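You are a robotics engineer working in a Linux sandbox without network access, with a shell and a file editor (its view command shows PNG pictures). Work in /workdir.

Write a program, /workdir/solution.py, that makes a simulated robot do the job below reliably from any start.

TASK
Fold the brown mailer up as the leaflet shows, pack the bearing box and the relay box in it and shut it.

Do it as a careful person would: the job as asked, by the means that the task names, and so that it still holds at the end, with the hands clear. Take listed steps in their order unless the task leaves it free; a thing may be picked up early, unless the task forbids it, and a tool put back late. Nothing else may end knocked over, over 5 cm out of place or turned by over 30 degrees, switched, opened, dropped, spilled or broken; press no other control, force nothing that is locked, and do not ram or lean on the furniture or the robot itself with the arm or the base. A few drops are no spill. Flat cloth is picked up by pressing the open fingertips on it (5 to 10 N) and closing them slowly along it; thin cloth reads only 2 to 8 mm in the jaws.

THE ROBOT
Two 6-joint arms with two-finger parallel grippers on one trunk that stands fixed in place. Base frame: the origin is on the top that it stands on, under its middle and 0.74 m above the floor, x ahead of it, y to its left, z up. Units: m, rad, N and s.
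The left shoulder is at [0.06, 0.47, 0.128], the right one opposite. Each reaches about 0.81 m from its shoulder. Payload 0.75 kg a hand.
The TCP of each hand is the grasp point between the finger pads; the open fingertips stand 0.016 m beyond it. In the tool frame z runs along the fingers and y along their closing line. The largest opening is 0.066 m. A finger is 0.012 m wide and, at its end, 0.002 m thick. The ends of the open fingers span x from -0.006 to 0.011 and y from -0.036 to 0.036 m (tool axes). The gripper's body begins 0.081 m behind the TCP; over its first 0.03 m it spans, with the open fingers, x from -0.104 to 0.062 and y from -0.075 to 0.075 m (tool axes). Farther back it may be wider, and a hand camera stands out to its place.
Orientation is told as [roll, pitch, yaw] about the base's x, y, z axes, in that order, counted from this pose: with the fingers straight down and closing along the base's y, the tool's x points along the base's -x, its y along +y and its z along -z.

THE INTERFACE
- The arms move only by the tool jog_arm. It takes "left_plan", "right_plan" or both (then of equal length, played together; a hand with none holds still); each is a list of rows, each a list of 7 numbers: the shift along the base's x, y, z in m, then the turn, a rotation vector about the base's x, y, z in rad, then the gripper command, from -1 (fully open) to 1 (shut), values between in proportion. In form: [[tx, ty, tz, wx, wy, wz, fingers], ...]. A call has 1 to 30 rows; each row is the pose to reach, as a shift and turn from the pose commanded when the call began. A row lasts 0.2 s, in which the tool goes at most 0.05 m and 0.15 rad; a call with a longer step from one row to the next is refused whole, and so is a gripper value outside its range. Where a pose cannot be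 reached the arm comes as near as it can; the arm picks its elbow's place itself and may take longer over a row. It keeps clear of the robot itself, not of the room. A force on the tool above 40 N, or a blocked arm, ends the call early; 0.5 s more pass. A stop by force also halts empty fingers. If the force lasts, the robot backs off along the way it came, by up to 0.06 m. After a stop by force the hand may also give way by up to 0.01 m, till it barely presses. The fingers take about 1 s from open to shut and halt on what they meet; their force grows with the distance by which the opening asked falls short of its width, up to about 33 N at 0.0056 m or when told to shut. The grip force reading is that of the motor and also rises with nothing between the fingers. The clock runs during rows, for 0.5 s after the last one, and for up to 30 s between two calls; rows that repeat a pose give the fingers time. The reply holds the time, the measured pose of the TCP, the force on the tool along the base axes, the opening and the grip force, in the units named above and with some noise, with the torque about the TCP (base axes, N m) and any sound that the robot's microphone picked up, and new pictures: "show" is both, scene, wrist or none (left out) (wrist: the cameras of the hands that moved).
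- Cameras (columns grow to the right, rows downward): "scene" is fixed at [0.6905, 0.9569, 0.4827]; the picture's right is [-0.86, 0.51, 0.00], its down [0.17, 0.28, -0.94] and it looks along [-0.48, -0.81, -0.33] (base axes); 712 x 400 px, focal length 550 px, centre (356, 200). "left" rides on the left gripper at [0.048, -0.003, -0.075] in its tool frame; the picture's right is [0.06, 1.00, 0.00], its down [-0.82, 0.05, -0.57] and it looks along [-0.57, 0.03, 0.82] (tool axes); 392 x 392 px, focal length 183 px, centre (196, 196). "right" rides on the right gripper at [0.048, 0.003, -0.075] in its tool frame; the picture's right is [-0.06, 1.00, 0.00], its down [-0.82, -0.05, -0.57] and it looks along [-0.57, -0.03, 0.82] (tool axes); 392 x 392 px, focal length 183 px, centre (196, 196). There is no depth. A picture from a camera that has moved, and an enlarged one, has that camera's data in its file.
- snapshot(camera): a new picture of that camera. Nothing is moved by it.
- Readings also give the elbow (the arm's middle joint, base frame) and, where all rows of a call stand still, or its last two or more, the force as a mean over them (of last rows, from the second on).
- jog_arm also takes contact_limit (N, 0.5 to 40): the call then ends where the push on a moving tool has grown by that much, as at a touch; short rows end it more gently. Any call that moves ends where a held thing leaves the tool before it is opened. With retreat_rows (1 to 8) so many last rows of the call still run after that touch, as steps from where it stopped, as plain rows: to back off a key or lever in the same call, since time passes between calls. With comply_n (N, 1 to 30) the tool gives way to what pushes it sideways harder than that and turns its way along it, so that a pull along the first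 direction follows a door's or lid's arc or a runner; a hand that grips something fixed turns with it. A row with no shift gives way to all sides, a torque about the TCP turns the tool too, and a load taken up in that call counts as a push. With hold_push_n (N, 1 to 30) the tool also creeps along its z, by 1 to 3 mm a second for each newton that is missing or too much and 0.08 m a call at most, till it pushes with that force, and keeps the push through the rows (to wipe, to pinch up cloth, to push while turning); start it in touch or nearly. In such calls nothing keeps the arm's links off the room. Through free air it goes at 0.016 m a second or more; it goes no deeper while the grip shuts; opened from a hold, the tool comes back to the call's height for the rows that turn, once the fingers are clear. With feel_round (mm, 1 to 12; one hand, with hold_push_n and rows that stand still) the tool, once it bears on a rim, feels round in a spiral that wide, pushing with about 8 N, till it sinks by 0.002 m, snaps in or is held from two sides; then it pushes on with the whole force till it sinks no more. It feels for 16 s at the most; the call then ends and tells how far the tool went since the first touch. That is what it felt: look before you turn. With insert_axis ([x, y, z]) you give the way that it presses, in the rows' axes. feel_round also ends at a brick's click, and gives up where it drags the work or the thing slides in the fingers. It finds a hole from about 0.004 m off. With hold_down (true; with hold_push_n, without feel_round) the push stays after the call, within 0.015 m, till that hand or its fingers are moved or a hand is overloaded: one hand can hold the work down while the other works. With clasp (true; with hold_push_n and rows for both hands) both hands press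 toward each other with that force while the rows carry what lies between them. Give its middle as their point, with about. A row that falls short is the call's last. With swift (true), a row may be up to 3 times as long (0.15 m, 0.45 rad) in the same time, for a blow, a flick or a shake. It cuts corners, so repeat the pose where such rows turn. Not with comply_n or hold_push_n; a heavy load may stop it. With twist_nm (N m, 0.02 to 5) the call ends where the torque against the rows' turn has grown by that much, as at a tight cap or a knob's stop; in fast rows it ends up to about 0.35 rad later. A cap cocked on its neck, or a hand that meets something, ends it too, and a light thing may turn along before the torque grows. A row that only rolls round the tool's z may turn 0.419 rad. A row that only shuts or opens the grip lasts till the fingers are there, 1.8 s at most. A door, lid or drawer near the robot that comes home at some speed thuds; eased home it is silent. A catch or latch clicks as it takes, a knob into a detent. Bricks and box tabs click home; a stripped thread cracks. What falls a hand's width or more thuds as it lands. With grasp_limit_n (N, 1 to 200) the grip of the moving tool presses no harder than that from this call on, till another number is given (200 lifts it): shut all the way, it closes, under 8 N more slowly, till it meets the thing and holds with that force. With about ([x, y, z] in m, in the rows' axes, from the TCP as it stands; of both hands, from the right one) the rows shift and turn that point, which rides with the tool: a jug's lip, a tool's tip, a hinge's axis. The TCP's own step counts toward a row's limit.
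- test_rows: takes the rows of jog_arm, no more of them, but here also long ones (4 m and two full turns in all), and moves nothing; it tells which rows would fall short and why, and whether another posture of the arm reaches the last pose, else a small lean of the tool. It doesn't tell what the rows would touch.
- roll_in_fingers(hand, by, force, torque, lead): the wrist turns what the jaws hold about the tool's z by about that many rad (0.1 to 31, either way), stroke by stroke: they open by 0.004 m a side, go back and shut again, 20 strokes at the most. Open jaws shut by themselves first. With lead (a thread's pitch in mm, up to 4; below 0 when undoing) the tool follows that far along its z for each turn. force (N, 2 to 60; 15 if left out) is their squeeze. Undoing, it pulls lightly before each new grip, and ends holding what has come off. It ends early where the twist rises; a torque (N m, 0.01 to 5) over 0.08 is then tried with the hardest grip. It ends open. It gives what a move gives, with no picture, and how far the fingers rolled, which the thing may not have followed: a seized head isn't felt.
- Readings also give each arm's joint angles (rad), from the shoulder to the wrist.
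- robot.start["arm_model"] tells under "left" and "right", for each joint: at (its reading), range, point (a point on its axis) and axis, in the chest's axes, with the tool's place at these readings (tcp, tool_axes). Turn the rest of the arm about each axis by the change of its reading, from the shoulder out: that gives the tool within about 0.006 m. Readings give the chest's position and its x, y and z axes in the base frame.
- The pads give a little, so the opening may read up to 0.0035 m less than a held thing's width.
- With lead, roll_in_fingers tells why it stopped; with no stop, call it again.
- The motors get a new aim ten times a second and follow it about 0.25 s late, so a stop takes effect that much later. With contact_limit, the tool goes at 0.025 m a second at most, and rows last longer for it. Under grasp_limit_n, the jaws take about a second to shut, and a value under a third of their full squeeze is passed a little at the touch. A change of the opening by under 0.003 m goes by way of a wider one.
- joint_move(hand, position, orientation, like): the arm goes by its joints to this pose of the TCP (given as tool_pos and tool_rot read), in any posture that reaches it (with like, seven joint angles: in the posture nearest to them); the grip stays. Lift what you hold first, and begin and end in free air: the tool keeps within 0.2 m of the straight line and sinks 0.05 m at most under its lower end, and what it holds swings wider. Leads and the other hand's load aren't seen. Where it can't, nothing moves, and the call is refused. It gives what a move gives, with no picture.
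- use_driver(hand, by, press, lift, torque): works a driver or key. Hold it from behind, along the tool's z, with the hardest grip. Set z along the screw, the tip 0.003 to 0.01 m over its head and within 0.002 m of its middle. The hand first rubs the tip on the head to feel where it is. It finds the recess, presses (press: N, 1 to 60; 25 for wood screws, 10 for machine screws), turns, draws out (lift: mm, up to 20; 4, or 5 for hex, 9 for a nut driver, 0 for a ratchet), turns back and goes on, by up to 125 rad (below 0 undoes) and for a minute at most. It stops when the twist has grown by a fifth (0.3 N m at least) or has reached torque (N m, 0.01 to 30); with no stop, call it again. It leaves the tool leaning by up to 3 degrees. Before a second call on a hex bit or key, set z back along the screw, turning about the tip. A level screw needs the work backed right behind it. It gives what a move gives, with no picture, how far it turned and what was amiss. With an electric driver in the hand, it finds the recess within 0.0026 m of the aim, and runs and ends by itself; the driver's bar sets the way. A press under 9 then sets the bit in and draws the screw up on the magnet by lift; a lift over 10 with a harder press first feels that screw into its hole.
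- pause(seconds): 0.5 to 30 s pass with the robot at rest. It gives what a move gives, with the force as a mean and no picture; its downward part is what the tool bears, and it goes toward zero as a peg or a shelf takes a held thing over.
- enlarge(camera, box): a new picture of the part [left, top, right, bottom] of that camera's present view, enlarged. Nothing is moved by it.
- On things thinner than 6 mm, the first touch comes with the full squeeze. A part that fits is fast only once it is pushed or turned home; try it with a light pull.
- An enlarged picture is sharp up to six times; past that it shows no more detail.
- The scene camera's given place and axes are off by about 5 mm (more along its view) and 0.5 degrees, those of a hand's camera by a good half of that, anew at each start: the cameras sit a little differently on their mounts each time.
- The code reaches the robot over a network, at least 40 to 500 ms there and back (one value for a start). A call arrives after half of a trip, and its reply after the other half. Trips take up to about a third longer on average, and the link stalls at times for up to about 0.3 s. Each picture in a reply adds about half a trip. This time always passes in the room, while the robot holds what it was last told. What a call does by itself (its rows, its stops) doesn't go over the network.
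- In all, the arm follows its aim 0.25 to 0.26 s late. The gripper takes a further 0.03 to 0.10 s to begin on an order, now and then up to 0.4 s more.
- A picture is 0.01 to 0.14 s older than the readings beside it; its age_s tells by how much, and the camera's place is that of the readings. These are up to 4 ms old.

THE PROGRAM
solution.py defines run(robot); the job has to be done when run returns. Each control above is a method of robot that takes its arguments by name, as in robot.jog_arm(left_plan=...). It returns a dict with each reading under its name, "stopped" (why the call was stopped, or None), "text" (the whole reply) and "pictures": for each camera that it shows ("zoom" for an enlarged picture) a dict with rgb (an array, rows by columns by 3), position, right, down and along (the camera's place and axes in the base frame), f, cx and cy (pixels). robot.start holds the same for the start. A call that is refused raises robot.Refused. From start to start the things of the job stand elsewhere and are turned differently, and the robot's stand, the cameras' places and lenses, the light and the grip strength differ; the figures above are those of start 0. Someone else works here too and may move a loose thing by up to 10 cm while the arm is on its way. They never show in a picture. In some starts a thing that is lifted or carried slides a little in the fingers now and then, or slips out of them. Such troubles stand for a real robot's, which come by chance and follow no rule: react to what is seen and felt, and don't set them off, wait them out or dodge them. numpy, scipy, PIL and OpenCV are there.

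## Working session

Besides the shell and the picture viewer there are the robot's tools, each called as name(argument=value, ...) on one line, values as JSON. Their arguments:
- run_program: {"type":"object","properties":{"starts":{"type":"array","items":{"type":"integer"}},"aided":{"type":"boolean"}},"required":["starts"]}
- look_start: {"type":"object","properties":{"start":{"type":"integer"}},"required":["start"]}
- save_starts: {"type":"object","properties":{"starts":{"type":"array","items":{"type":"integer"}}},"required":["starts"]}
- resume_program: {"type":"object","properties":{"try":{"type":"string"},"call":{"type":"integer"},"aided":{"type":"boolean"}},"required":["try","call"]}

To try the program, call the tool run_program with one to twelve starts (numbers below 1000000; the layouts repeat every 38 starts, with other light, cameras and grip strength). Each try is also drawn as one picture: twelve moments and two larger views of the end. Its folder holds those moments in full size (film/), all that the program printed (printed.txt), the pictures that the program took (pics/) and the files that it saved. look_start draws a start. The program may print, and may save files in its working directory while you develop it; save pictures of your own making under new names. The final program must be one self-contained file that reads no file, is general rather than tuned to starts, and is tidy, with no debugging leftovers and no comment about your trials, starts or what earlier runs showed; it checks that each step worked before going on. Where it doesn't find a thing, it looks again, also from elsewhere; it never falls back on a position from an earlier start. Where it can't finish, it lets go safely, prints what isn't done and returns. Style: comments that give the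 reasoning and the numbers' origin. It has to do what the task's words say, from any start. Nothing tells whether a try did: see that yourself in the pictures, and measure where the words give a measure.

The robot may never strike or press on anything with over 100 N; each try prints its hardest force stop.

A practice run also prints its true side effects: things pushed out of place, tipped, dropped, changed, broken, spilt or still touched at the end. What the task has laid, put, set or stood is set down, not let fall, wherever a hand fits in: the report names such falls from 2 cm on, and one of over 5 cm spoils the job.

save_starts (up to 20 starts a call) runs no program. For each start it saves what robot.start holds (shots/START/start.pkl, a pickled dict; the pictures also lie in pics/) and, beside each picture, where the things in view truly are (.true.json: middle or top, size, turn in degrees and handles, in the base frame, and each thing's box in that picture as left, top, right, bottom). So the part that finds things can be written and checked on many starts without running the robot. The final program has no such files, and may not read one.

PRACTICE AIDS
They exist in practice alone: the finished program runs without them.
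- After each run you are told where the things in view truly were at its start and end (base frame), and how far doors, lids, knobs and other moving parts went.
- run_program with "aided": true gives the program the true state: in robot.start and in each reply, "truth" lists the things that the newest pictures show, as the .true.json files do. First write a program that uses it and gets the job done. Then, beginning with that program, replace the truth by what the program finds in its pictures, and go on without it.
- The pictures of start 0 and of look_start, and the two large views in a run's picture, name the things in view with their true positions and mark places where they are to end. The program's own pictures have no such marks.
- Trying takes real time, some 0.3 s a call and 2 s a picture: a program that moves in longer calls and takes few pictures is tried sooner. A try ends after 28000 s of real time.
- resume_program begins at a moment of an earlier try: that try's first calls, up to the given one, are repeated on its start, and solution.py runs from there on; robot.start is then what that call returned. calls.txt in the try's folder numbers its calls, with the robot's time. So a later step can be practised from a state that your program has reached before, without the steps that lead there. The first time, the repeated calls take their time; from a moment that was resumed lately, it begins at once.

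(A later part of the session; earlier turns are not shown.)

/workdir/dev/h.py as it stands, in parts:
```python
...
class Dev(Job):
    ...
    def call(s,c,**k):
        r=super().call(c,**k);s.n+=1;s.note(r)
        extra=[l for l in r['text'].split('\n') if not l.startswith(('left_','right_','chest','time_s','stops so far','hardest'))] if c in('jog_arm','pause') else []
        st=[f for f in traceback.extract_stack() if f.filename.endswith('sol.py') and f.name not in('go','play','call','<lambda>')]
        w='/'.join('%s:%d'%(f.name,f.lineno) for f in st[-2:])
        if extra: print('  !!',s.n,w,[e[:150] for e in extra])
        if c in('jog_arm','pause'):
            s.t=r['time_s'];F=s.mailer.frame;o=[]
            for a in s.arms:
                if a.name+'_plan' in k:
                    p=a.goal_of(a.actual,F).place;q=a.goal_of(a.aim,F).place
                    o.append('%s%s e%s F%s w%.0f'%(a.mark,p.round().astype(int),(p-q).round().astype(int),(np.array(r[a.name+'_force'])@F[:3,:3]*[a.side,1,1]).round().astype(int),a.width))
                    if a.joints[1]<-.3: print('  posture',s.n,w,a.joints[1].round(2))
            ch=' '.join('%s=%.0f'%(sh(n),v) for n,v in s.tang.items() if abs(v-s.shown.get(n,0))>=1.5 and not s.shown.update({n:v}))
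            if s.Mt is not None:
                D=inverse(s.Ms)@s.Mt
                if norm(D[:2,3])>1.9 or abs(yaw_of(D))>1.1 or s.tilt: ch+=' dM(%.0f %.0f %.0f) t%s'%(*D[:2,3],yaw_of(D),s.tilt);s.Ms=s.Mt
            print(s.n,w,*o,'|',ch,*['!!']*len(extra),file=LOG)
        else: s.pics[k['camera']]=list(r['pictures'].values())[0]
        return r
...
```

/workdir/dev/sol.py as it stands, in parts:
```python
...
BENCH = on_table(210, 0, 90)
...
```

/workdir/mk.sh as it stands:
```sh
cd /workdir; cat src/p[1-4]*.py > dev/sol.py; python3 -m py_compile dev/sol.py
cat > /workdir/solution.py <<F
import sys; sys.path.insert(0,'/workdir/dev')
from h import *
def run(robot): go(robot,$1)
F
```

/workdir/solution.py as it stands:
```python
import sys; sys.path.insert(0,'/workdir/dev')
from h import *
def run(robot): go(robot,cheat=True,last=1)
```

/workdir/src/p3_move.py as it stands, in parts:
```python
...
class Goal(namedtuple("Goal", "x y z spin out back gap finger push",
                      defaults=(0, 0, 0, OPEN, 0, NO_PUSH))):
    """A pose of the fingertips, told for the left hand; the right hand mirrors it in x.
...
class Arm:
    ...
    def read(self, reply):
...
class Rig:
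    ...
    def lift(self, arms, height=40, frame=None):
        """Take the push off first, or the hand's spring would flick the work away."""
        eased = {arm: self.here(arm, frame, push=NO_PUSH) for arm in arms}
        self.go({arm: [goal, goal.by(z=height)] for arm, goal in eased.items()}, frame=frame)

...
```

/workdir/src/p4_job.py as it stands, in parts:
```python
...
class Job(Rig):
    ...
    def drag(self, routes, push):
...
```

```bash
cd /workdir && sed -n 1,420p src/p4_job.py
```

```text
# ------------------------------------------------------------------- the job

class Crease(namedtuple("Crease", "panel x y along_x along_y length")):
    """A point on a crease of the flat blank, the way out to the panel's edge, and how far that is."""

    def goal(self, out, z, lean, gap, finger, push_out=0, push_up=0):
        x, y = self.along_x, self.along_y
        return Goal(self.x + out * x, self.y + out * y, z, 90 * x, lean * x, lean * y, gap, finger,
                    (push_out * x, push_out * y, push_up))


FRONT = Crease("front", 45, -54, 0, -1, 59.5)
BACK_EAR = Crease("back ear", 90, 79, 1, 0, 50.8)
INNER = Crease("inner", 159.1, 0, 1, 0, 58.4)
PIVOT = (0, 52, 0)              # middle of the smallest circle round the flat blank
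PICK_SPOT = (240, 20)           # beside the tray, where a hand can turn freely


def part_way(start, end, share):
    """A pose of the blank between two others, turning about its pivot."""
    yaw = yaw_of(start) + share * wrap(yaw_of(end) - yaw_of(start))
    pivot = carry(start, PIVOT) * (1 - share) + carry(end, PIVOT) * share
    return on_table(*(pivot - carry(on_table(0, 0, yaw), PIVOT))[:2], yaw)


def front_grip(angle, gap, x, height, out=0, **more):
    """Jaws astride the front wall when that is folded by angle."""
    return Goal(x, -54 - height * cos(angle), HALF_CARD + height * sin(angle), 0, out, angle - 90, gap, **more)


class Job(Rig):
    def moved(self, arm, goal, frame):
        """A goal for a mailer that lay at frame, told in the present mailer's frame."""
        return arm.goal_of(arm.pose_of(goal, frame), self.mailer.frame, **goal._asdict())

    # ---- the small boxes

    def find(self, arm, item):
        """Where a small box lies on this hand's side, as (x, y, yaw) in the base frame."""
        for goal in (Goal(230, -20, 130, -90, -12), Goal(230, 100, 130, -90, -15),
                     Goal(250, -110, 150, -90, -15), Goal(210, 20, 150, 0, 0)):
            self.go({arm: goal}, 175, dwell=1, trim=0.5, frame=BENCH)
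            found = find_item(self.hand_view(arm), item)
            if found and found[0] > 0.6:
                return np.array(found[1:])
        raise Failed("the %s was not found" % item.name)

    def slide(self, arm, item, route):
        """Slide a box along the table under a fingertip; False if it is no longer at route[0]."""
        def on_top(place):
            # Near the shoulder the hand leans away from it, or the upper arm would swing back.
            away = lifted(place) - arm.points[0] * (1, 1, 0)
            lean = np.clip((260 - norm(away)) / 4, 0, 30) * unit(away) @ BENCH[:3, :3]
            x, y, _ = carry(inverse(BENCH), lifted(place))
            return Goal(x * arm.side, y, item.size[2], -90, lean[0] * arm.side, lean[1], 0)

        first = on_top(route[0])
        self.go({arm: [first.but(x=max(first.x, 230), z=110, gap=OPEN), first.by(z=45, gap=OPEN)]},
                dwell=1, trim=0.6, frame=BENCH)
        found = find_item(self.hand_view(arm), item)
        there = found is not None and norm(np.subtract(found[1:3], route[0])) < 15
        if there:
            self.press({arm: on_top(found[1:3] if found[0] > 0.6 else route[0])}, (0, 0, -9), BENCH)
            for start, end in zip(route, route[1:]):
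                drag = 3 * unit(on_top(end).place - on_top(start).place) - 9 * Z_AXIS
                self.go({arm: [on_top(place).but(push=drag) for place in np.linspace(start, end, 6)[1:]]},
                        60, frame=BENCH)
            self.lift([arm], 30, BENCH)
        self.go({arm: arm.goal.but(x=max(arm.goal.x, 230), z=110)}, frame=BENCH)
        return there

    def clear_way(self, target):
        """Slide aside any box that lies where the blank or the fingers will pass."""
        frames = [part_way(self.mailer.frame, target, share) for share in np.linspace(0, 1, 30)]
        frames += [on_table(x, 0, 90) for x in np.linspace(200, 335, 8)]
        free = np.ones((1000, 1000), np.uint8)      # mm, with the base's origin in the middle
        for frame in frames:
            for outline in Mailer(frame).outlines():
                cv2.fillPoly(free, [np.int32(outline[:, 1::-1] + 500)], 0)
        room = cv2.distanceTransform(free, cv2.DIST_L2, 5)
        middle = self.mailer.frame[0, 3]
        for arm, item in self.owners:
            for _ in range(5):
                place = self.find(arm, item)[:2]
                if room[tuple(np.int32(place + 500))] > 46:     # half a diagonal and 10 mm
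                    break
                # The table is known to reach 130 mm each way from the blank's floor.
                spots = grid(np.arange(min(place[0], middle - 70), max(place[0], middle + 90), 5),
                             arm.side * np.arange(170, 390, 5))
                lack = np.maximum(0, 64 - room[tuple(np.int32(spots + 500).T)])
                lack += np.maximum(0, 160 - norm(spots - arm.points[0, :2]))
                self.slide(arm, item, [place, spots[np.argmin(norm(spots - place) + 10 * lack)]])
            else:
                raise Failed("the %s lies in the way" % item.name)
            self.stand_back([arm])

    def assign_items(self):
        """The bearing box is expected on the blank's -x side; the scene camera has the last word."""
        picture = self.call("snapshot", camera="scene")["pictures"]["scene"]
        view, self.owners = View(picture, self.scene.camera, self.tones["scene"]), []
        for item, side in zip(ITEMS, (-1, 1)):
            found = find_item(view, item)
            y = found[2] if found and found[0] > 0.5 else side * self.mailer.frame[1, 0]
            self.owners.append((self.left if y > 0 else self.right, item))

    def pack(self):
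        for arm, item in self.owners:
            for _ in range(6):
                if self.pick(arm, item) and self.put_in(arm, item):
                    break
            else:
                raise Failed("the %s is not packed" % item.name)

    def pick(self, arm, item):
        place = self.find(arm, item)
        spot = carry(BENCH, (PICK_SPOT[0] * arm.side, PICK_SPOT[1], 0))[:2]
        if norm(place[:2] - spot) > 30:
            # A box that lies behind the lid's wing goes outward first.
            corner = [(place[0], spot[1])] if abs(place[1]) < abs(spot[1]) - 15 else []
            self.slide(arm, item, [place[:2], *corner, spot])
            place = self.find(arm, item)
            if norm(place[:2] - spot) > 30:
                return False
        period = 90 if item.size[0] == item.size[1] else 180

        def grasp(place, near_spin):
            x, y, _ = carry(inverse(BENCH), lifted(place[:2]))
            return Goal(x * arm.side, y, 3, near_spin + wrap((place[2] - 90) * arm.side - near_spin, period))

        goal = grasp(place, 90)
        self.go({arm: [goal.by(z=125, out=-10), goal.by(z=40)]}, dwell=1, trim=0.8, frame=BENCH)
        found = find_item(self.hand_view(arm), item)
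        if found and norm(found[1:3] - place[:2]) < 15:
            goal = grasp(found[1:] if found[0] > 0.6 else place, goal.spin)
            self.go({arm: [goal.by(z=22), goal, goal.but(gap=0)]}, 60, dwell=3, frame=BENCH)
            if self.holds(arm, item):
                return True
        self.go({arm: [self.here(arm, BENCH, gap=OPEN), goal.by(z=125, out=-10)]}, frame=BENCH)
        return False

    @staticmethod
    def holds(arm, item):
        return -5 < arm.width - item.size[1] < 3

    def put_in(self, arm, item):
        """Carry the box low, lift it just over the wall and set it down in its half of the tray."""
        down = Goal(31, 0, 5, 90, gap=0)
        self.go({arm: [self.here(arm).by(z=14), Goal(215, -5, 17, 90, gap=0), Goal(160, -5, 17, 90, gap=0)]},
                trim=0.7)
        if self.holds(arm, item):
            self.go({arm: [down.but(x=145, y=-5, z=80), down.but(y=-5, z=80), down.but(z=25)]}, trim=0.7)
        carried = self.holds(arm, item)
        if carried:
            self.go({arm: down}, 25)
        release = self.here(arm, gap=item.size[1] + 9)
        self.go({arm: release}, dwell=2)
        self.go({arm: release.but(y=min(release.y, -6), z=95)})
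        self.look(self.arms)
        return carried

    # ---- the blank

    def square_blank(self):
        """Turn and drag the flat blank to the bench with two fingertips, 45 degrees a stroke."""
        self.assign_items()
        # Never toward the leaflet, which stands just behind the flap.
        target = on_table(max(BENCH[0, 3], self.mailer.frame[0, 3] + 5), 0, 90)
        self.clear_way(target)
        solid = cv2.erode(np.uint8(CHART >= 0), np.ones((25, 25)))
        spots = lifted(np.argwhere(solid[::4, ::4])[:, ::-1] * 4 - 300)
        for _ in range(9):
            self.look(self.arms)
            start = self.mailer.frame
            angle = abs(wrap(yaw_of(start) - 90))
            if angle < 3 and norm((start - target)[:2, 3]) < 7:
                return
            frames = [part_way(start, target, share) for share in np.linspace(0, 1 / (angle // 46 + 1), 7)]
            routes = {}
            for arm in self.arms:
                wanted = carry(frames[3], PIVOT) + (45, 125 * arm.side, 0)
                spot = spots[np.argmin(norm((carry(frames[3], spots) - wanted) * (1, 1.5, 1)))]
                routes[arm] = [Goal(*carry(inverse(BENCH) @ frame, spot)[:2] * (arm.side, 1), 4, 90, 10, gap=0)
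                               for frame in frames]
            self.drag(routes, (0, 0, -11))
        raise Failed("the blank could not be brought between the arms")

    def drag(self, routes, push):
        self.press({arm: route[0] for arm, route in routes.items()}, push, BENCH)
        plans = {}
        for arm, route in routes.items():
            way = route[-1].place - route[0].place
            friction = 3 * way / max(norm(way), 10)
            plans[arm] = [goal.but(z=arm.goal.z, push=friction + push) for goal in route[1:]]
        self.go(plans, 50, dwell=1, frame=BENCH)
        self.lift(self.arms, 30, BENCH)

    def pinch_up(self, arm, crease, free, margin=4, force=13):
        """Raise a flat panel's edge by some 15 degrees, so that a finger fits under it.

        One fingertip presses just inside the crease, the other closes lightly on
        the edge, and the hand rolls about the first.
        """
        name = crease.panel + ("" if crease is FRONT else arm.mark)
        for _ in range(4):
            self.press({arm: crease.goal(crease.length + margin - OPEN, 4, 2.3, OPEN, -1)}, (0, 0, -20))
            out = (arm.goal.x - crease.x) * crease.along_x + (arm.goal.y - crease.y) * crease.along_y
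            z, gap = arm.goal.z, 46
            self.go({arm: crease.goal(out, z, 2.3, gap, (margin - OPEN) / gap, -2, -20)},
                    dwell=3, grasp_limit_n=7)
            self.go({arm: [crease.goal(out, z, 2.3 - 42.3 * share, gap, (margin + 4 * share - OPEN) / gap,
                                       2 * share - 2, (20 - force) * share - 20)
                           for share in np.linspace(0, 1, 12)[1:]]})
            self.go({arm: arm.goal.but(gap=OPEN, finger=-1)}, grasp_limit_n=200)
            self.lift([arm], 50)
            if self.look(free, {name: (-3, 15, 36)})[name] > 9:
                return
        raise Failed("the %s would not come up" % crease.panel)

    def fold_front(self):
        """Fold the front wall to 147 degrees and hold it there: it then stands at about 88."""
        arm, holder = self.left, self.right
        self.pinch_up(arm, FRONT, self.arms, margin=3, force=20)
        for _ in range(4):
            angle = self.mailer.angles["front"]
            if angle < 50:
                self.scoop_front(arm, holder, angle)
            else:
                self.go({arm: front_grip(angle, 30, 32, 90)}, trim=0.7)
                self.go({arm: [front_grip(angle, gap, 32, 40) for gap in (30, 0)]}, dwell=2)
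            # The ears come down on the side walls and bend back, which takes 25 N.
            self.go({arm: [front_grip(a, 0, 32, 40) for a in np.linspace(max(angle, 70), 138, 8)]
                     + [front_grip(143, 0, 32, 40, push=(0, 0, -10)),
                        front_grip(147, 0, 32, 40, push=(0, 0, -18))]}, dwell=3)
            self.go({arm: self.here(arm, push=(0, 0, -24))}, dwell=2)
            self.wait(20)
            self.go({arm: [front_grip(140, 0, 32, 40, push=(0, 0, -3))]
                     + [front_grip(a, 0, 32, 40) for a in np.linspace(135, 90, 6)]
                     + [front_grip(90, 30, 32, 40), front_grip(90, 30, 32, 90)]})
            ears = {"front ear" + mark: (-36, -12, 9) for mark in "+-"}
            if self.look(self.arms, {"front": (0, 87, 105), **ears})["front"] > 83:
                return
        raise Failed("the front wall does not stand")

    def scoop_front(self, arm, holder, angle):
        """Lift the front wall to 60 degrees on one finger and close the jaws on it."""
        crease, lean = FRONT._replace(x=32), 30
        depth = (crease.length * sin(angle) - 5) / cos(lean)

        def under(a, share=1):
            push = share * (140 / crease.length * sin(a) + 1.2 * cos(a))    # the crease takes 140 N mm
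            return crease.goal(crease.length * cos(a) + HALF_CARD - depth * sin(lean),
                               crease.length * sin(a) + HALF_CARD - depth * cos(lean),
                               lean, 36, 1, -push).but(out=20)

        def against_holder(goals, **options):
            self.go({arm: goals, holder: [holder.goal.but(push=(0, -goal.push[1], -20)) for goal in goals]},
                    250, **options)

        first = under(angle, 0)
        self.go({arm: Goal(80, -100, 70, 0, 22, -10, 40), holder: Goal(60, 28, 60, 90, 20, gap=0)})
        self.press({holder: Goal(60, 28, 4, 90, 20, gap=0)}, (0, 0, -20))
        self.go({arm: first.by(y=-14, z=30)}, trim=0.7)
        self.go({arm: first.by(y=-14)})
        against_holder([first.by(y=-6), first, under(angle, 0.5)] + [under(a) for a in np.linspace(angle, 60, 7)]
                       + [front_grip(60, gap, 32, 40, 20, finger=0.85, push=(0, 2.5, 0)) for gap in (30, 20)])
        against_holder([front_grip(60, 10, 32, 40, 20, finger=0.6, push=(0, 1, 0)),
                        front_grip(60, 0, 32, 40, 20)], dwell=3)
        self.lift([holder], 30)
        self.go({holder: Goal(170, 15, 100, 90, 10, gap=0)})

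    def fold_ears(self, arm):
        holder = self.other(arm)
        self.go({holder: Goal(135, 15, 90, 90, 10, gap=0)})
        self.press({holder: Goal(125, 15, 4, 90, 10, gap=0)}, (0, 0, -20))
        self.look([arm])
        for crease in (INNER, BACK_EAR):
            self.go({arm: crease.goal(crease.length - 50, 90, 0, OPEN, -1)})
            self.pinch_up(arm, crease, [arm])
        for name, fold in (("back ear", self.fold_back_ear), ("front ear", self.fold_front_ear)):
            for _ in range(3):
                fold(arm, self.mailer.angles[name + arm.mark])
                if self.look([arm], {name + arm.mark: (-18, 90, 111)})[name + arm.mark] > 80:
                    break
            else:
                raise Failed("a %s does not stand square" % name)
        self.lift([holder], 80)
        self.stand_back([holder])

    def fold_back_ear(self, arm, angle):
        """One finger lifts the ear, pushes it over and presses it flat: it then stands at 93."""
        ear, lean = BACK_EAR, 20
        depth = min(ear.length * sin(angle) - 5, 13) / cos(lean)

        def at(a, lift=0, press=0):
            tilt = np.interp(a, [90, 140], [lean, 12])
            if a <= 90 - lean:
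                return ear.goal(ear.length * cos(a) + HALF_CARD - depth * sin(lean),
                                ear.length * sin(a) + HALF_CARD - depth * cos(lean), tilt, 40, 1, -lift * cos(a))
            reach = ear.length - max(depth, 12)
            return ear.goal(reach * cos(a) + HALF_CARD * sin(a), HALF_CARD + reach * sin(a) - HALF_CARD * cos(a),
                            tilt, 40, 1, -press * sin(a), press * cos(a))

        self.go({arm: [at(angle).by(x=25, z=75), at(angle).by(x=12, z=30)]}, trim=0.7)
        self.go({arm: at(angle).by(x=12)})
        self.go({arm: [at(a, lift=2.5) for a in np.linspace(min(angle, 70), 70, 6)]
                 + [at(a) for a in np.linspace(70, 172, 8)[1:]] + [at(172, press=5)]}, 40, dwell=4)
        self.go({arm: [at(a) for a in np.linspace(172, 86, 5)] + [at(86).by(x=8), at(86).by(x=8, z=50)]})

    def fold_front_ear(self, arm, angle):
        """Grip the upright ear and swing it to 160 degrees for 10 s: it then stands at 88."""
        wall = self.mailer.angles["front"]

        def at(a, gap, height=34, reach=40):
            return Goal(90 + reach * cos(a), -54 - height * cos(wall) + reach * sin(a) * sin(wall),
                        HALF_CARD + height * sin(wall) + reach * sin(a) * cos(wall),
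                        a, 12 * cos(a), 12 * sin(a) + wall - 90, gap)

        self.go({arm: at(angle, 30, 80)}, trim=0.7)
        self.go({arm: [at(angle, 30), at(angle, 0)]}, dwell=2)
        self.go({arm: [at(a, 0) for a in np.linspace(angle, 162, 26)]})
        self.wait(10)
        self.go({arm: [at(a, 0) for a in np.linspace(155, 90, 10)] + [at(90, 30), at(90, 30, 90)]})

    def raise_back(self):
        """Raise back wall and lid by the right ear, and leave the right hand clamping it.

        The flap lies under the mast, so the left hand first pulls the blank out by
        its front wall, and brings it back while the lid rises.
        """
        puller, lifter = self.left, self.right
        wall = self.look(self.arms)["front"] + 2

        def on_ear(angle, back, gap, above=0, **more):
            return Goal(90, 54 + 36 * cos(angle) - 26 * sin(angle) + above * sin(back),
                        HALF_CARD + 36 * sin(angle) + 26 * cos(angle) + above * cos(back), 90, 0, back, gap, **more)

        self.go({puller: front_grip(wall, 30, 45, 85, 28)}, trim=0.7)
        self.go({puller: [front_grip(wall, gap, 45, 34, 28) for gap in (30, 0)]}, dwell=2)
        far = on_table(327, 0, 90)
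        self.go({puller: self.moved(puller, puller.goal.by(z=1), far), lifter: self.moved(lifter, HOME.but(y=50), far)},
                50, dwell=1)
        self.mailer.frame = far
        self.look([lifter], move=False)
        if self.mailer.frame[0, 3] < 315:
            raise Failed("the blank did not come out from under the mast")
        self.go({lifter: [Goal(120, 70, 100, 90, 5, 15, 30), on_ear(0, 30, 30, 45)]}, trim=0.7)
        self.go({lifter: [on_ear(0, 30, 30), on_ear(0, 30, 0)]}, dwell=2)
        plans = {puller: [], lifter: []}
        for angle in np.arange(2, 90.1, 1.5):
            frame = on_table(np.interp(angle, [30, 45, 70], [327, 290, 205]), 0, 90)
            force = 4 * sin(angle + 35)
            plans[lifter].append(self.moved(lifter, on_ear(angle, 30 - angle / 1.5, 0, push=(0, -force, 0)), frame))
            plans[puller].append(self.moved(puller, front_grip(92, 0, 45, 34, 28, push=(0, force, -3)), frame))
        self.go(plans)
        self.mailer.frame = on_table(*(frame[:2, 3] + (puller.actual - puller.aim)[:2, 3]), 90)
        self.go({lifter: on_ear(92, -30, 0, push=(0, -3, -15)), puller: self.here(puller, push=(0, 3, -3))}, 25)
        self.go({lifter: self.here(lifter, push=(0, 0, -15)), puller: self.here(puller, push=NO_PUSH)})
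        self.go({puller: [puller.goal.but(gap=36), puller.goal.by(x=20, z=50, gap=36)]})
        if self.look([puller], {"back": (30, 90, 96), "lid": (-24, 0, 12)})["back"] < 82:
            raise Failed("the back wall is not up")

    def lean_lid_back(self):
        """Bend the lid back for good by 13 degrees, or its wings would catch the side walls."""
        arm = self.left

        def at(angle):
            return Goal(50, 47 + 90 * sin(angle), 60 + 90 * cos(angle), 90, 10, -35, 0)

        for most in (35, 42, 50):
            self.go({arm: [Goal(120, 0, 150, 90, 10, -35, 0), at(-12)]}, trim=0.6)
            self.go({arm: [at(angle) for angle in np.linspace(0, most, 5)]}, 50, dwell=5)
            self.go({arm: [at(-12), Goal(150, -10, 150, 90, 10, -20, 30)]})
            if self.look([arm], {"lid": (-33, -12, 9)})["lid"] < -9:
                return
        raise Failed("the lid does not lean back")

    def raise_side(self, arm):
        """Lift the side flap by its raised edge until the outer wall stands; it sinks back to 50."""
        for _ in range(3):
            edge = carry(inverse(self.mailer.frame) @ self.mailer.panel_frames()[NAMES.index("inner" + arm.mark)],
                         (217.5 * arm.side, 0, 0))
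            x, z, lean, depth = abs(edge[0]) - 93.3, edge[2] - HALF_CARD, 14, min(13, edge[2] - 5)
            radius, first = np.hypot(x, z), np.degrees(np.arctan2(z, x))

            def at(angle, shorter, push=0):
                return Goal(93.3 + (radius - shorter) * cos(angle) + HALF_CARD - depth * sin(lean), -5,
                            HALF_CARD + (radius - shorter) * sin(angle) - depth * cos(lean),
                            90, lean, max(-22, -angle / 2), 40, 1, (-push * cos(angle), 0, 0))

            self.go({arm: [Goal(190, -5, 100, 60, gap=40), at(first, 0).by(x=12, z=30)]}, trim=0.7)
            self.go({arm: at(first, 0).by(x=12)})
            self.go({arm: [at(angle, min(7, (angle - first) / 2.5), 2) for angle in np.linspace(first, 105, 11)]},
                    40, dwell=15)
            self.go({arm: [at(angle, 5) for angle in (95, 85, 75, 65)] + [at(60, -30)]})
            if self.look([arm], {"outer" + arm.mark: (0, 51, 72), "inner" + arm.mark: (0, 21, 51)})["outer" + arm.mark] > 35:
                return
        raise Failed("a side wall would not come up")

    def ease_back(self):
        """Let the clamped back wall out to 87 degrees: past 90 its corner blocks the wall's top."""
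        arm = self.right
        for _ in range(4):
            excess = np.clip(self.mailer.angles["back"] - 87, -5, 5)
            if abs(excess) < 2:
                return
            goal = self.here(arm, push=(0, 0, -8))
            x, y, z = carry(hinge(np.array([0, 54, HALF_CARD]), -X_AXIS * np.radians(excess)), goal.place)
            self.go({arm: goal.but(y=y, z=z, back=goal.back + excess)}, 10, dwell=2)
            self.look([self.left], {"back": (78, 87, 96)})

    def roll_side(self, arm):
        """Roll the inner wall over the ears, squeeze the double wall and slide its tabs home."""
        def at(x, z, lean, gap=None, push=NO_PUSH):
            return Goal(x, 10, z, 90, lean, -15, gap or 97 - x, -1, push)

        clicks = self.clicks
        self.go({arm: [at(170, 135, 15, 32), at(180, 125, 20, 32), at(175, 78, 20, 32)]}, trim=0.6)
        self.go({arm: [at(150, 74, 25, 32), at(95, 72, 25, 32)]}, 50)
```

```bash
cd /workdir && sed -n 420,900p src/p4_job.py
```

```text
        self.go({arm: [at(150, 74, 25, 32), at(95, 72, 25, 32)]}, 50)
        # Pressing close to the fold bends the wall top's crease before the inner wall's.
        self.go({arm: [at(*place, 32, (-1, 0, -4)) for place in
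                       ((87, 72, 20), (83, 69, 15), (81, 64, 10), (80, 60, 10), (78, 54, 5))]}, 12, dwell=2)
        self.go({arm: [at(x, z, 0, 32, (0, 0, -2)) for x, z in ((74, 35), (72, 22))]}, 30, dwell=1)
        self.go({arm: [at(76, 21, 0), at(84, 21, 0)]}, 15, dwell=2)
        squeeze = Goal(90, 10, 21, 90, 0, -15, 0)
        self.go({arm: squeeze}, dwell=4)
        self.go({arm: squeeze.but(z=12, push=(0, 0, -12))}, 10, dwell=4, grasp_limit_n=8)
        self.go({arm: self.here(arm, push=NO_PUSH, gap=26)})
        self.go({arm: [arm.goal, squeeze.but(x=88, y=3, z=85, gap=26)]}, grasp_limit_n=200)
        angles = self.look([arm], {"outer" + arm.mark: (45, 90, 93), "top" + arm.mark: (30, 87, 93),
                                   "inner" + arm.mark: (30, 93, 120)})
        if self.clicks < clicks + 2 and not (angles["outer" + arm.mark] > 85
                                             and angles["top" + arm.mark] + angles["inner" + arm.mark] > 172):
            raise Failed("the tabs of a side wall are not in their slots")

    def left_side(self):
        self.raise_side(self.left)
        self.ease_back()
        self.roll_side(self.left)

    def right_side(self):
        arm = self.right
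        self.hold(self.left)
        eased = self.here(arm, push=NO_PUSH)
        self.go({arm: [eased, eased.but(gap=20), eased.by(y=-25, z=60, gap=20)]})
        self.look([arm], {"back": (72, 84, 93)})
        self.raise_side(arm)
        self.roll_side(arm)
        self.let_go(self.left)

    def hold(self, arm):
        """Hold the tray by a wall's top, leaning well out of the lid's way."""
        self.go({arm: WALL_TOP.by(x=30, z=45, out=30)})
        self.press({arm: WALL_TOP}, (-4.5, 0, -18))

    def let_go(self, arm):
        self.lift([arm], 20)
        self.stand_back([arm])

    def square_tray(self):
        for _ in range(3):
            self.look(self.arms)
            start = self.mailer.frame
            if abs(yaw_of(start) - 90) < 6 and norm((start - BENCH)[:2, 3]) < 15:
                return
            self.go({arm: WALL_TOP.by(x=30, z=45, out=25) for arm in self.arms})
            frames = [part_way(start, BENCH, share) for share in np.linspace(0, 1, 5)]
            self.drag({arm: [arm.goal_of(arm.pose_of(WALL_TOP.but(out=25), frame), BENCH, gap=0, finger=0)
                             for frame in frames] for arm in self.arms}, (-3, 0, -10))
        self.look(self.arms)

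    # ---- the lid

    def on_lid(self, slope, x, up, inward, **more):
        """A goal that lies up the lid from its hinge and inward of its middle layer."""
        back = self.mailer.angles["back"]
        return Goal(x, 54 + 59 * cos(back) - up * cos(slope) - inward * sin(slope),
                    HALF_CARD + 59 * sin(back) + up * sin(slope) - inward * cos(slope), **more)

    def fold_wing(self, arm):
        """A wing only enters the tray if it stands at 90 or more, so it is pinched flat on the lid."""
        name = "wing" + arm.mark
        self.hold(self.other(arm))
        self.look([arm])
        for _ in range(5):
            if self.mailer.angles[name] < 35:
                self.crease_wing(arm, self.mailer.angles[name])
                likely = 54
            else:
                likely = 96 if self.pinch_wing(arm) else 66
            lid = self.mailer.angles["lid"]
            if self.look([arm], {"lid": (lid - 15, lid, lid + 15), name: (-9, likely, 111)})[name] > 88 and likely > 90:
                return
        raise Failed("a lid wing does not stand square")

    def crease_wing(self, arm, angle):
        slope, lean = self.mailer.lid_slope, 35

        def at(a, gap, above=0):
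            reach = 32 + above * sin(lean)
            axes = Rotation.from_euler("XZY", [90 - slope, -a, lean], True).as_matrix()
            return self.on_lid(slope, 82.3 + reach * cos(a), 70 + above * cos(lean), reach * sin(a),
                               gap=gap, **leaning(axes))

        self.go({arm: [at(angle, 36, 45).by(x=40, y=-30), at(angle, 36, 45)]}, trim=0.7)
        self.go({arm: [at(angle, 36), at(angle, 0)]}, dwell=2)
        self.go({arm: [at(a, 0) for a in np.linspace(angle, 100, 11)]}, dwell=12)
        self.go({arm: [at(a, 0) for a in range(90, 49, -10)] + [at(50, 24), at(50, 24, 50)]})

    def pinch_wing(self, arm):
        slope = self.mailer.lid_slope

        def at(x, out, gap=42, inward=-5):
            return self.on_lid(slope, x, 66, inward, out=out, back=slope - 90, gap=gap, finger=-1)

        self.go({arm: [Goal(160, 20, 130, out=10, gap=44), at(135, 22)]}, trim=0.7)
        self.go({arm: [at(110, 35), at(85, 45), at(62, 55, 36), at(48, 60, 26)]}, 25)
        self.go({arm: at(50, 60, 0, 1.5)}, dwell=8)
        flat = arm.width < 12
        self.go({arm: [at(52, 60), at(85, 45), at(135, 22), Goal(160, 30, 130, out=10, gap=44)]})
        return flat

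    def fold_wings(self):
        self.fold_wing(self.right)
        self.let_go(self.left)
        self.look(self.arms)
        self.fold_wing(self.left)

    def fold_flap(self):
        """Fold the flap only to 55 degrees for good: its spring is what keeps the lid shut."""
        arm = self.left
        for _ in range(3):
            start, angle = self.mailer.lid_slope, self.mailer.angles["flap"]

            def at(a, gap, reach=36):
                slope = start + 0.15 * (a - angle)
                return self.on_lid(slope, 35, 105 + reach * cos(a), reach * sin(a),
                                   out=25, back=slope - a - 90, gap=gap)

            self.go({arm: [at(angle, 36, 80).by(x=120, y=-30), at(angle, 36, 80)]}, trim=0.7)
            self.go({arm: [at(angle, 36), at(angle, 0)]}, dwell=2)
            self.go({arm: [at(a, 0) for a in np.linspace(angle, 110, 12)]}, dwell=20)
            self.go({arm: [at(a, 0) for a in range(100, 59, -10)]
                     + [at(60, 24), at(60, 24, 80), at(60, 24, 80).by(x=130, y=-20)]})
            lid = self.mailer.angles["lid"]
            if self.look([arm], {"lid": (lid - 21, lid, lid + 21), "flap": (-9, 57, 81)})["flap"] > 42:
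                return
        raise Failed("the tuck flap is not folded")

    def lower_lid(self):
        """Bring the lid down so that the wings enter; held there, it stays half shut."""
        arm = self.left

        def at(slope, inward=-4, push=0):
            return self.on_lid(slope, 25, 93, inward, out=15, back=np.interp(slope, [40, 100], [0, 12]), gap=0,
                               push=(0, -push * sin(slope), -push * cos(slope)))

        start = self.mailer.lid_slope
        self.go({arm: [at(start, -30).by(x=125), at(start, -26)]}, trim=0.7)
        for end in (65, 55, 15):
            self.go({arm: [at(slope, push=1.5) for slope in np.linspace(start, end, 6)]}, 40)
            start = end
            if self.here(arm).y > arm.goal.y + 11:
                raise Failed("a wing does not enter the tray")
        self.wait(10)
        self.go({arm: [at(30), at(50), at(55, -20)]}, 50)
        self.go({arm: arm.goal.by(x=110)})
        self.look([arm], {"back": (81, 87, 93), "lid": (15, 45, 75), "flap": (30, 57, 81)})

    def tuck(self):
        """The front fingertip bends the flap in behind the wall, the rear one takes over on the lid."""
        arm = self.left

        def on_flap(slope, angle, above=0, push=0):
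            return self.on_lid(slope, 25, 105 + 32 * cos(angle) + (2 + above) * sin(angle),
                               32 * sin(angle) - (2 + above) * cos(angle), out=12, back=-38, gap=42, finger=1,
                               push=(0, push * sin(angle - slope), -push * cos(angle - slope)))

        def on_top(slope, back, gap, push):
            return self.on_lid(slope, 25, 74, -2, out=12, back=back, gap=gap, finger=-1, push=(0, 0, -push))

        for most in (114, 118, 122):
            slope, angle = self.mailer.lid_slope, self.mailer.angles["flap"]
            self.go({arm: [on_flap(slope, angle, 40).by(x=110), on_flap(slope, angle, 30),
                           on_flap(slope, angle, 12)]}, trim=0.7)
            self.go({arm: [on_flap(slope + (37 - slope) * share ** 0.5, angle + (most - angle) * share,
                                   push=4 * share) for share in np.linspace(0, 1, 6)]
                     + [on_flap(s, most - (37 - s) / 2, push=3.3) for s in (30, 21)]}, 20, dwell=1)
            self.go({arm: [on_top(20, -36, 46, 2), on_top(19, -30, 60, 2)]}, 10, dwell=2)
            self.go({arm: [on_top(18, 0, 60, 2), on_top(10, 8, 40, 3), on_top(0, 8, 40, 8)]}, 20, dwell=15)
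            self.lift([arm], 90)
            self.look([arm], {"back": (81, 84, 93), "lid": (30, 90, 102), "flap": (21, 84, 99)})
            if self.mailer.lid_slope < 22:
                self.let_go(self.right)
                return
        raise Failed("the flap is not tucked in")

    def press_shut(self):
        """Press the lid home and stand back and front wall upright, which tightens the flap."""
        presser, pusher = self.left, self.right
        self.look(self.arms)
        for force in (5, 6, 7):
            beside = Goal(45, -76, 48, 90, 28, -25, 0)
            self.go({presser: Goal(20, -15, 115, 90, 28, gap=0), pusher: beside.by(z=45)}, trim=0.7)
            self.press({presser: Goal(20, -15, 61, 90, 28, gap=0)}, (0, 0, -23))
            self.go({presser: presser.goal.by(y=-6, push=(0, -force - 1, -23))}, 10, dwell=4)
            self.go({presser: self.here(presser, push=(0, -3, -23)), pusher: beside})
            self.go({pusher: [beside.but(y=-62), beside.but(y=-57, push=(0, force - 1, 0))]}, 15, dwell=8)
            self.go({presser: self.here(presser, push=(0, 0, -15)), pusher: beside}, 30)
            self.lift(self.arms, 50)
            angles = self.look(self.arms, {"front": (81, 90, 93), "back": (81, 90, 93), "lid": (30, 93, 102)})
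            if self.mailer.lid_slope < 2.5 and min(angles["front"], angles["back"]) > 86:
                return
        if self.mailer.lid_slope > 4:
            raise Failed("the lid does not stay shut")

    def withdraw(self):
        """Let go of everything and take the hands up and away."""
        eased = {arm: self.here(arm, BENCH, push=NO_PUSH) for arm in self.arms}
        self.go({arm: [goal, goal.but(gap=min(OPEN, arm.width + 20))] for arm, goal in eased.items()},
                frame=BENCH, grasp_limit_n=200)
        self.go({arm: [arm.goal.but(z=max(arm.goal.z, 130)), HOME.by(x=20, z=40)] for arm in self.arms},
                frame=BENCH)

    def steps(self):
        return [
            ("find the blank", self.calibrate),
            ("bring it between the arms", self.square_blank),
            ("fold the front wall", self.fold_front),
            ("fold the left ears", lambda: self.fold_ears(self.left)),
            ("fold the right ears", lambda: self.fold_ears(self.right)),
            ("raise the back wall", self.raise_back),
            ("lean the lid back", self.lean_lid_back),
            ("roll the left side wall", self.left_side),
            ("roll the right side wall", self.right_side),
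            ("set the tray straight", self.square_tray),
            ("pack the boxes", self.pack),
            ("fold the wings", self.fold_wings),
            ("fold the tuck flap", self.fold_flap),
            ("lower the lid", self.lower_lid),
            ("tuck the flap in", self.tuck),
            ("press the mailer shut", self.press_shut),
        ]


def run(robot):
    job = Job(robot)
    steps = job.steps()
    try:
        while steps:
            steps[0][1]()
            steps.pop(0)
        print("The mailer is folded, packed and shut.")
    except (Failed, robot.Refused) as trouble:
        print("Stopped: %s. Not done: %s." % (trouble, "; ".join(name for name, _ in steps)))
    job.withdraw()
```

```bash
cd /workdir && python3 - <<'E'
import re
p='dev/h.py';s=open(p).read()
s=s.replace("'stops so far','hardest'))]","'stops so far','hardest')) and 'joints allow' not in l]")
open(p,'w').write(s)
p='src/p4_job.py';s=open(p).read()
s=s.replace("""            self.drag(routes, (0, 0, -11))
""","""            self.drag(routes, (0, 0, -11), frames[-1])
""")
s=s.replace("""    def drag(self, routes, push):""","""    def drag(self, routes, push, end):""")
s=s.replace("""        self.lift(self.arms, 30, BENCH)

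    def pinch_up""","""        self.lift(self.arms, 30, BENCH)
        self.mailer.frame = end

    def pinch_up""")
s=s.replace("for arm in self.arms}, (-3, 0, -10))","for arm in self.arms}, (-3, 0, -10), BENCH)")
s=s.replace("""PIVOT = (0, 52, 0) ""","""WALL_TOP = Goal(89.5, -8, 63, 90, 44, gap=0)
PIVOT = (0, 52, 0) """)
open(p,'w').write(s)
E
grep -m3 "joints allow" runs/063_start14/out.txt | cut -c1-400; ls runs/063_start14 | head -40; sh mk.sh 'cheat=True'
```

```text
  !! 1 calibrate:774 ["left joints allow a turn about the tool's z of: [2.618, -3.316]", "right joints allow a turn about the tool's z of: [3.316, -2.618]"]
  !! 5 calibrate:782 ["left joints allow a turn about the tool's z of: [3.491, -2.443]", "right joints allow a turn about the tool's z of: [2.443, -3.491]"]
  !! 8 calibrate:782 ["left joints allow a turn about the tool's z of: [3.491, -2.443]", "right joints allow a turn about the tool's z of: [2.443, -3.491]"]
calls.txt
film
film.png
item_027.pkl
item_029.pkl
item_037.pkl
item_040.pkl
item_042.pkl
item_050.pkl
log.txt
look_055.pkl
look_064.pkl
look_073.pkl
look_082.pkl
look_091.pkl
look_100.pkl
look_109.pkl
out.txt
pics
printed.txt
solution.py
state_00_24.pkl
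state_01_110.pkl
```

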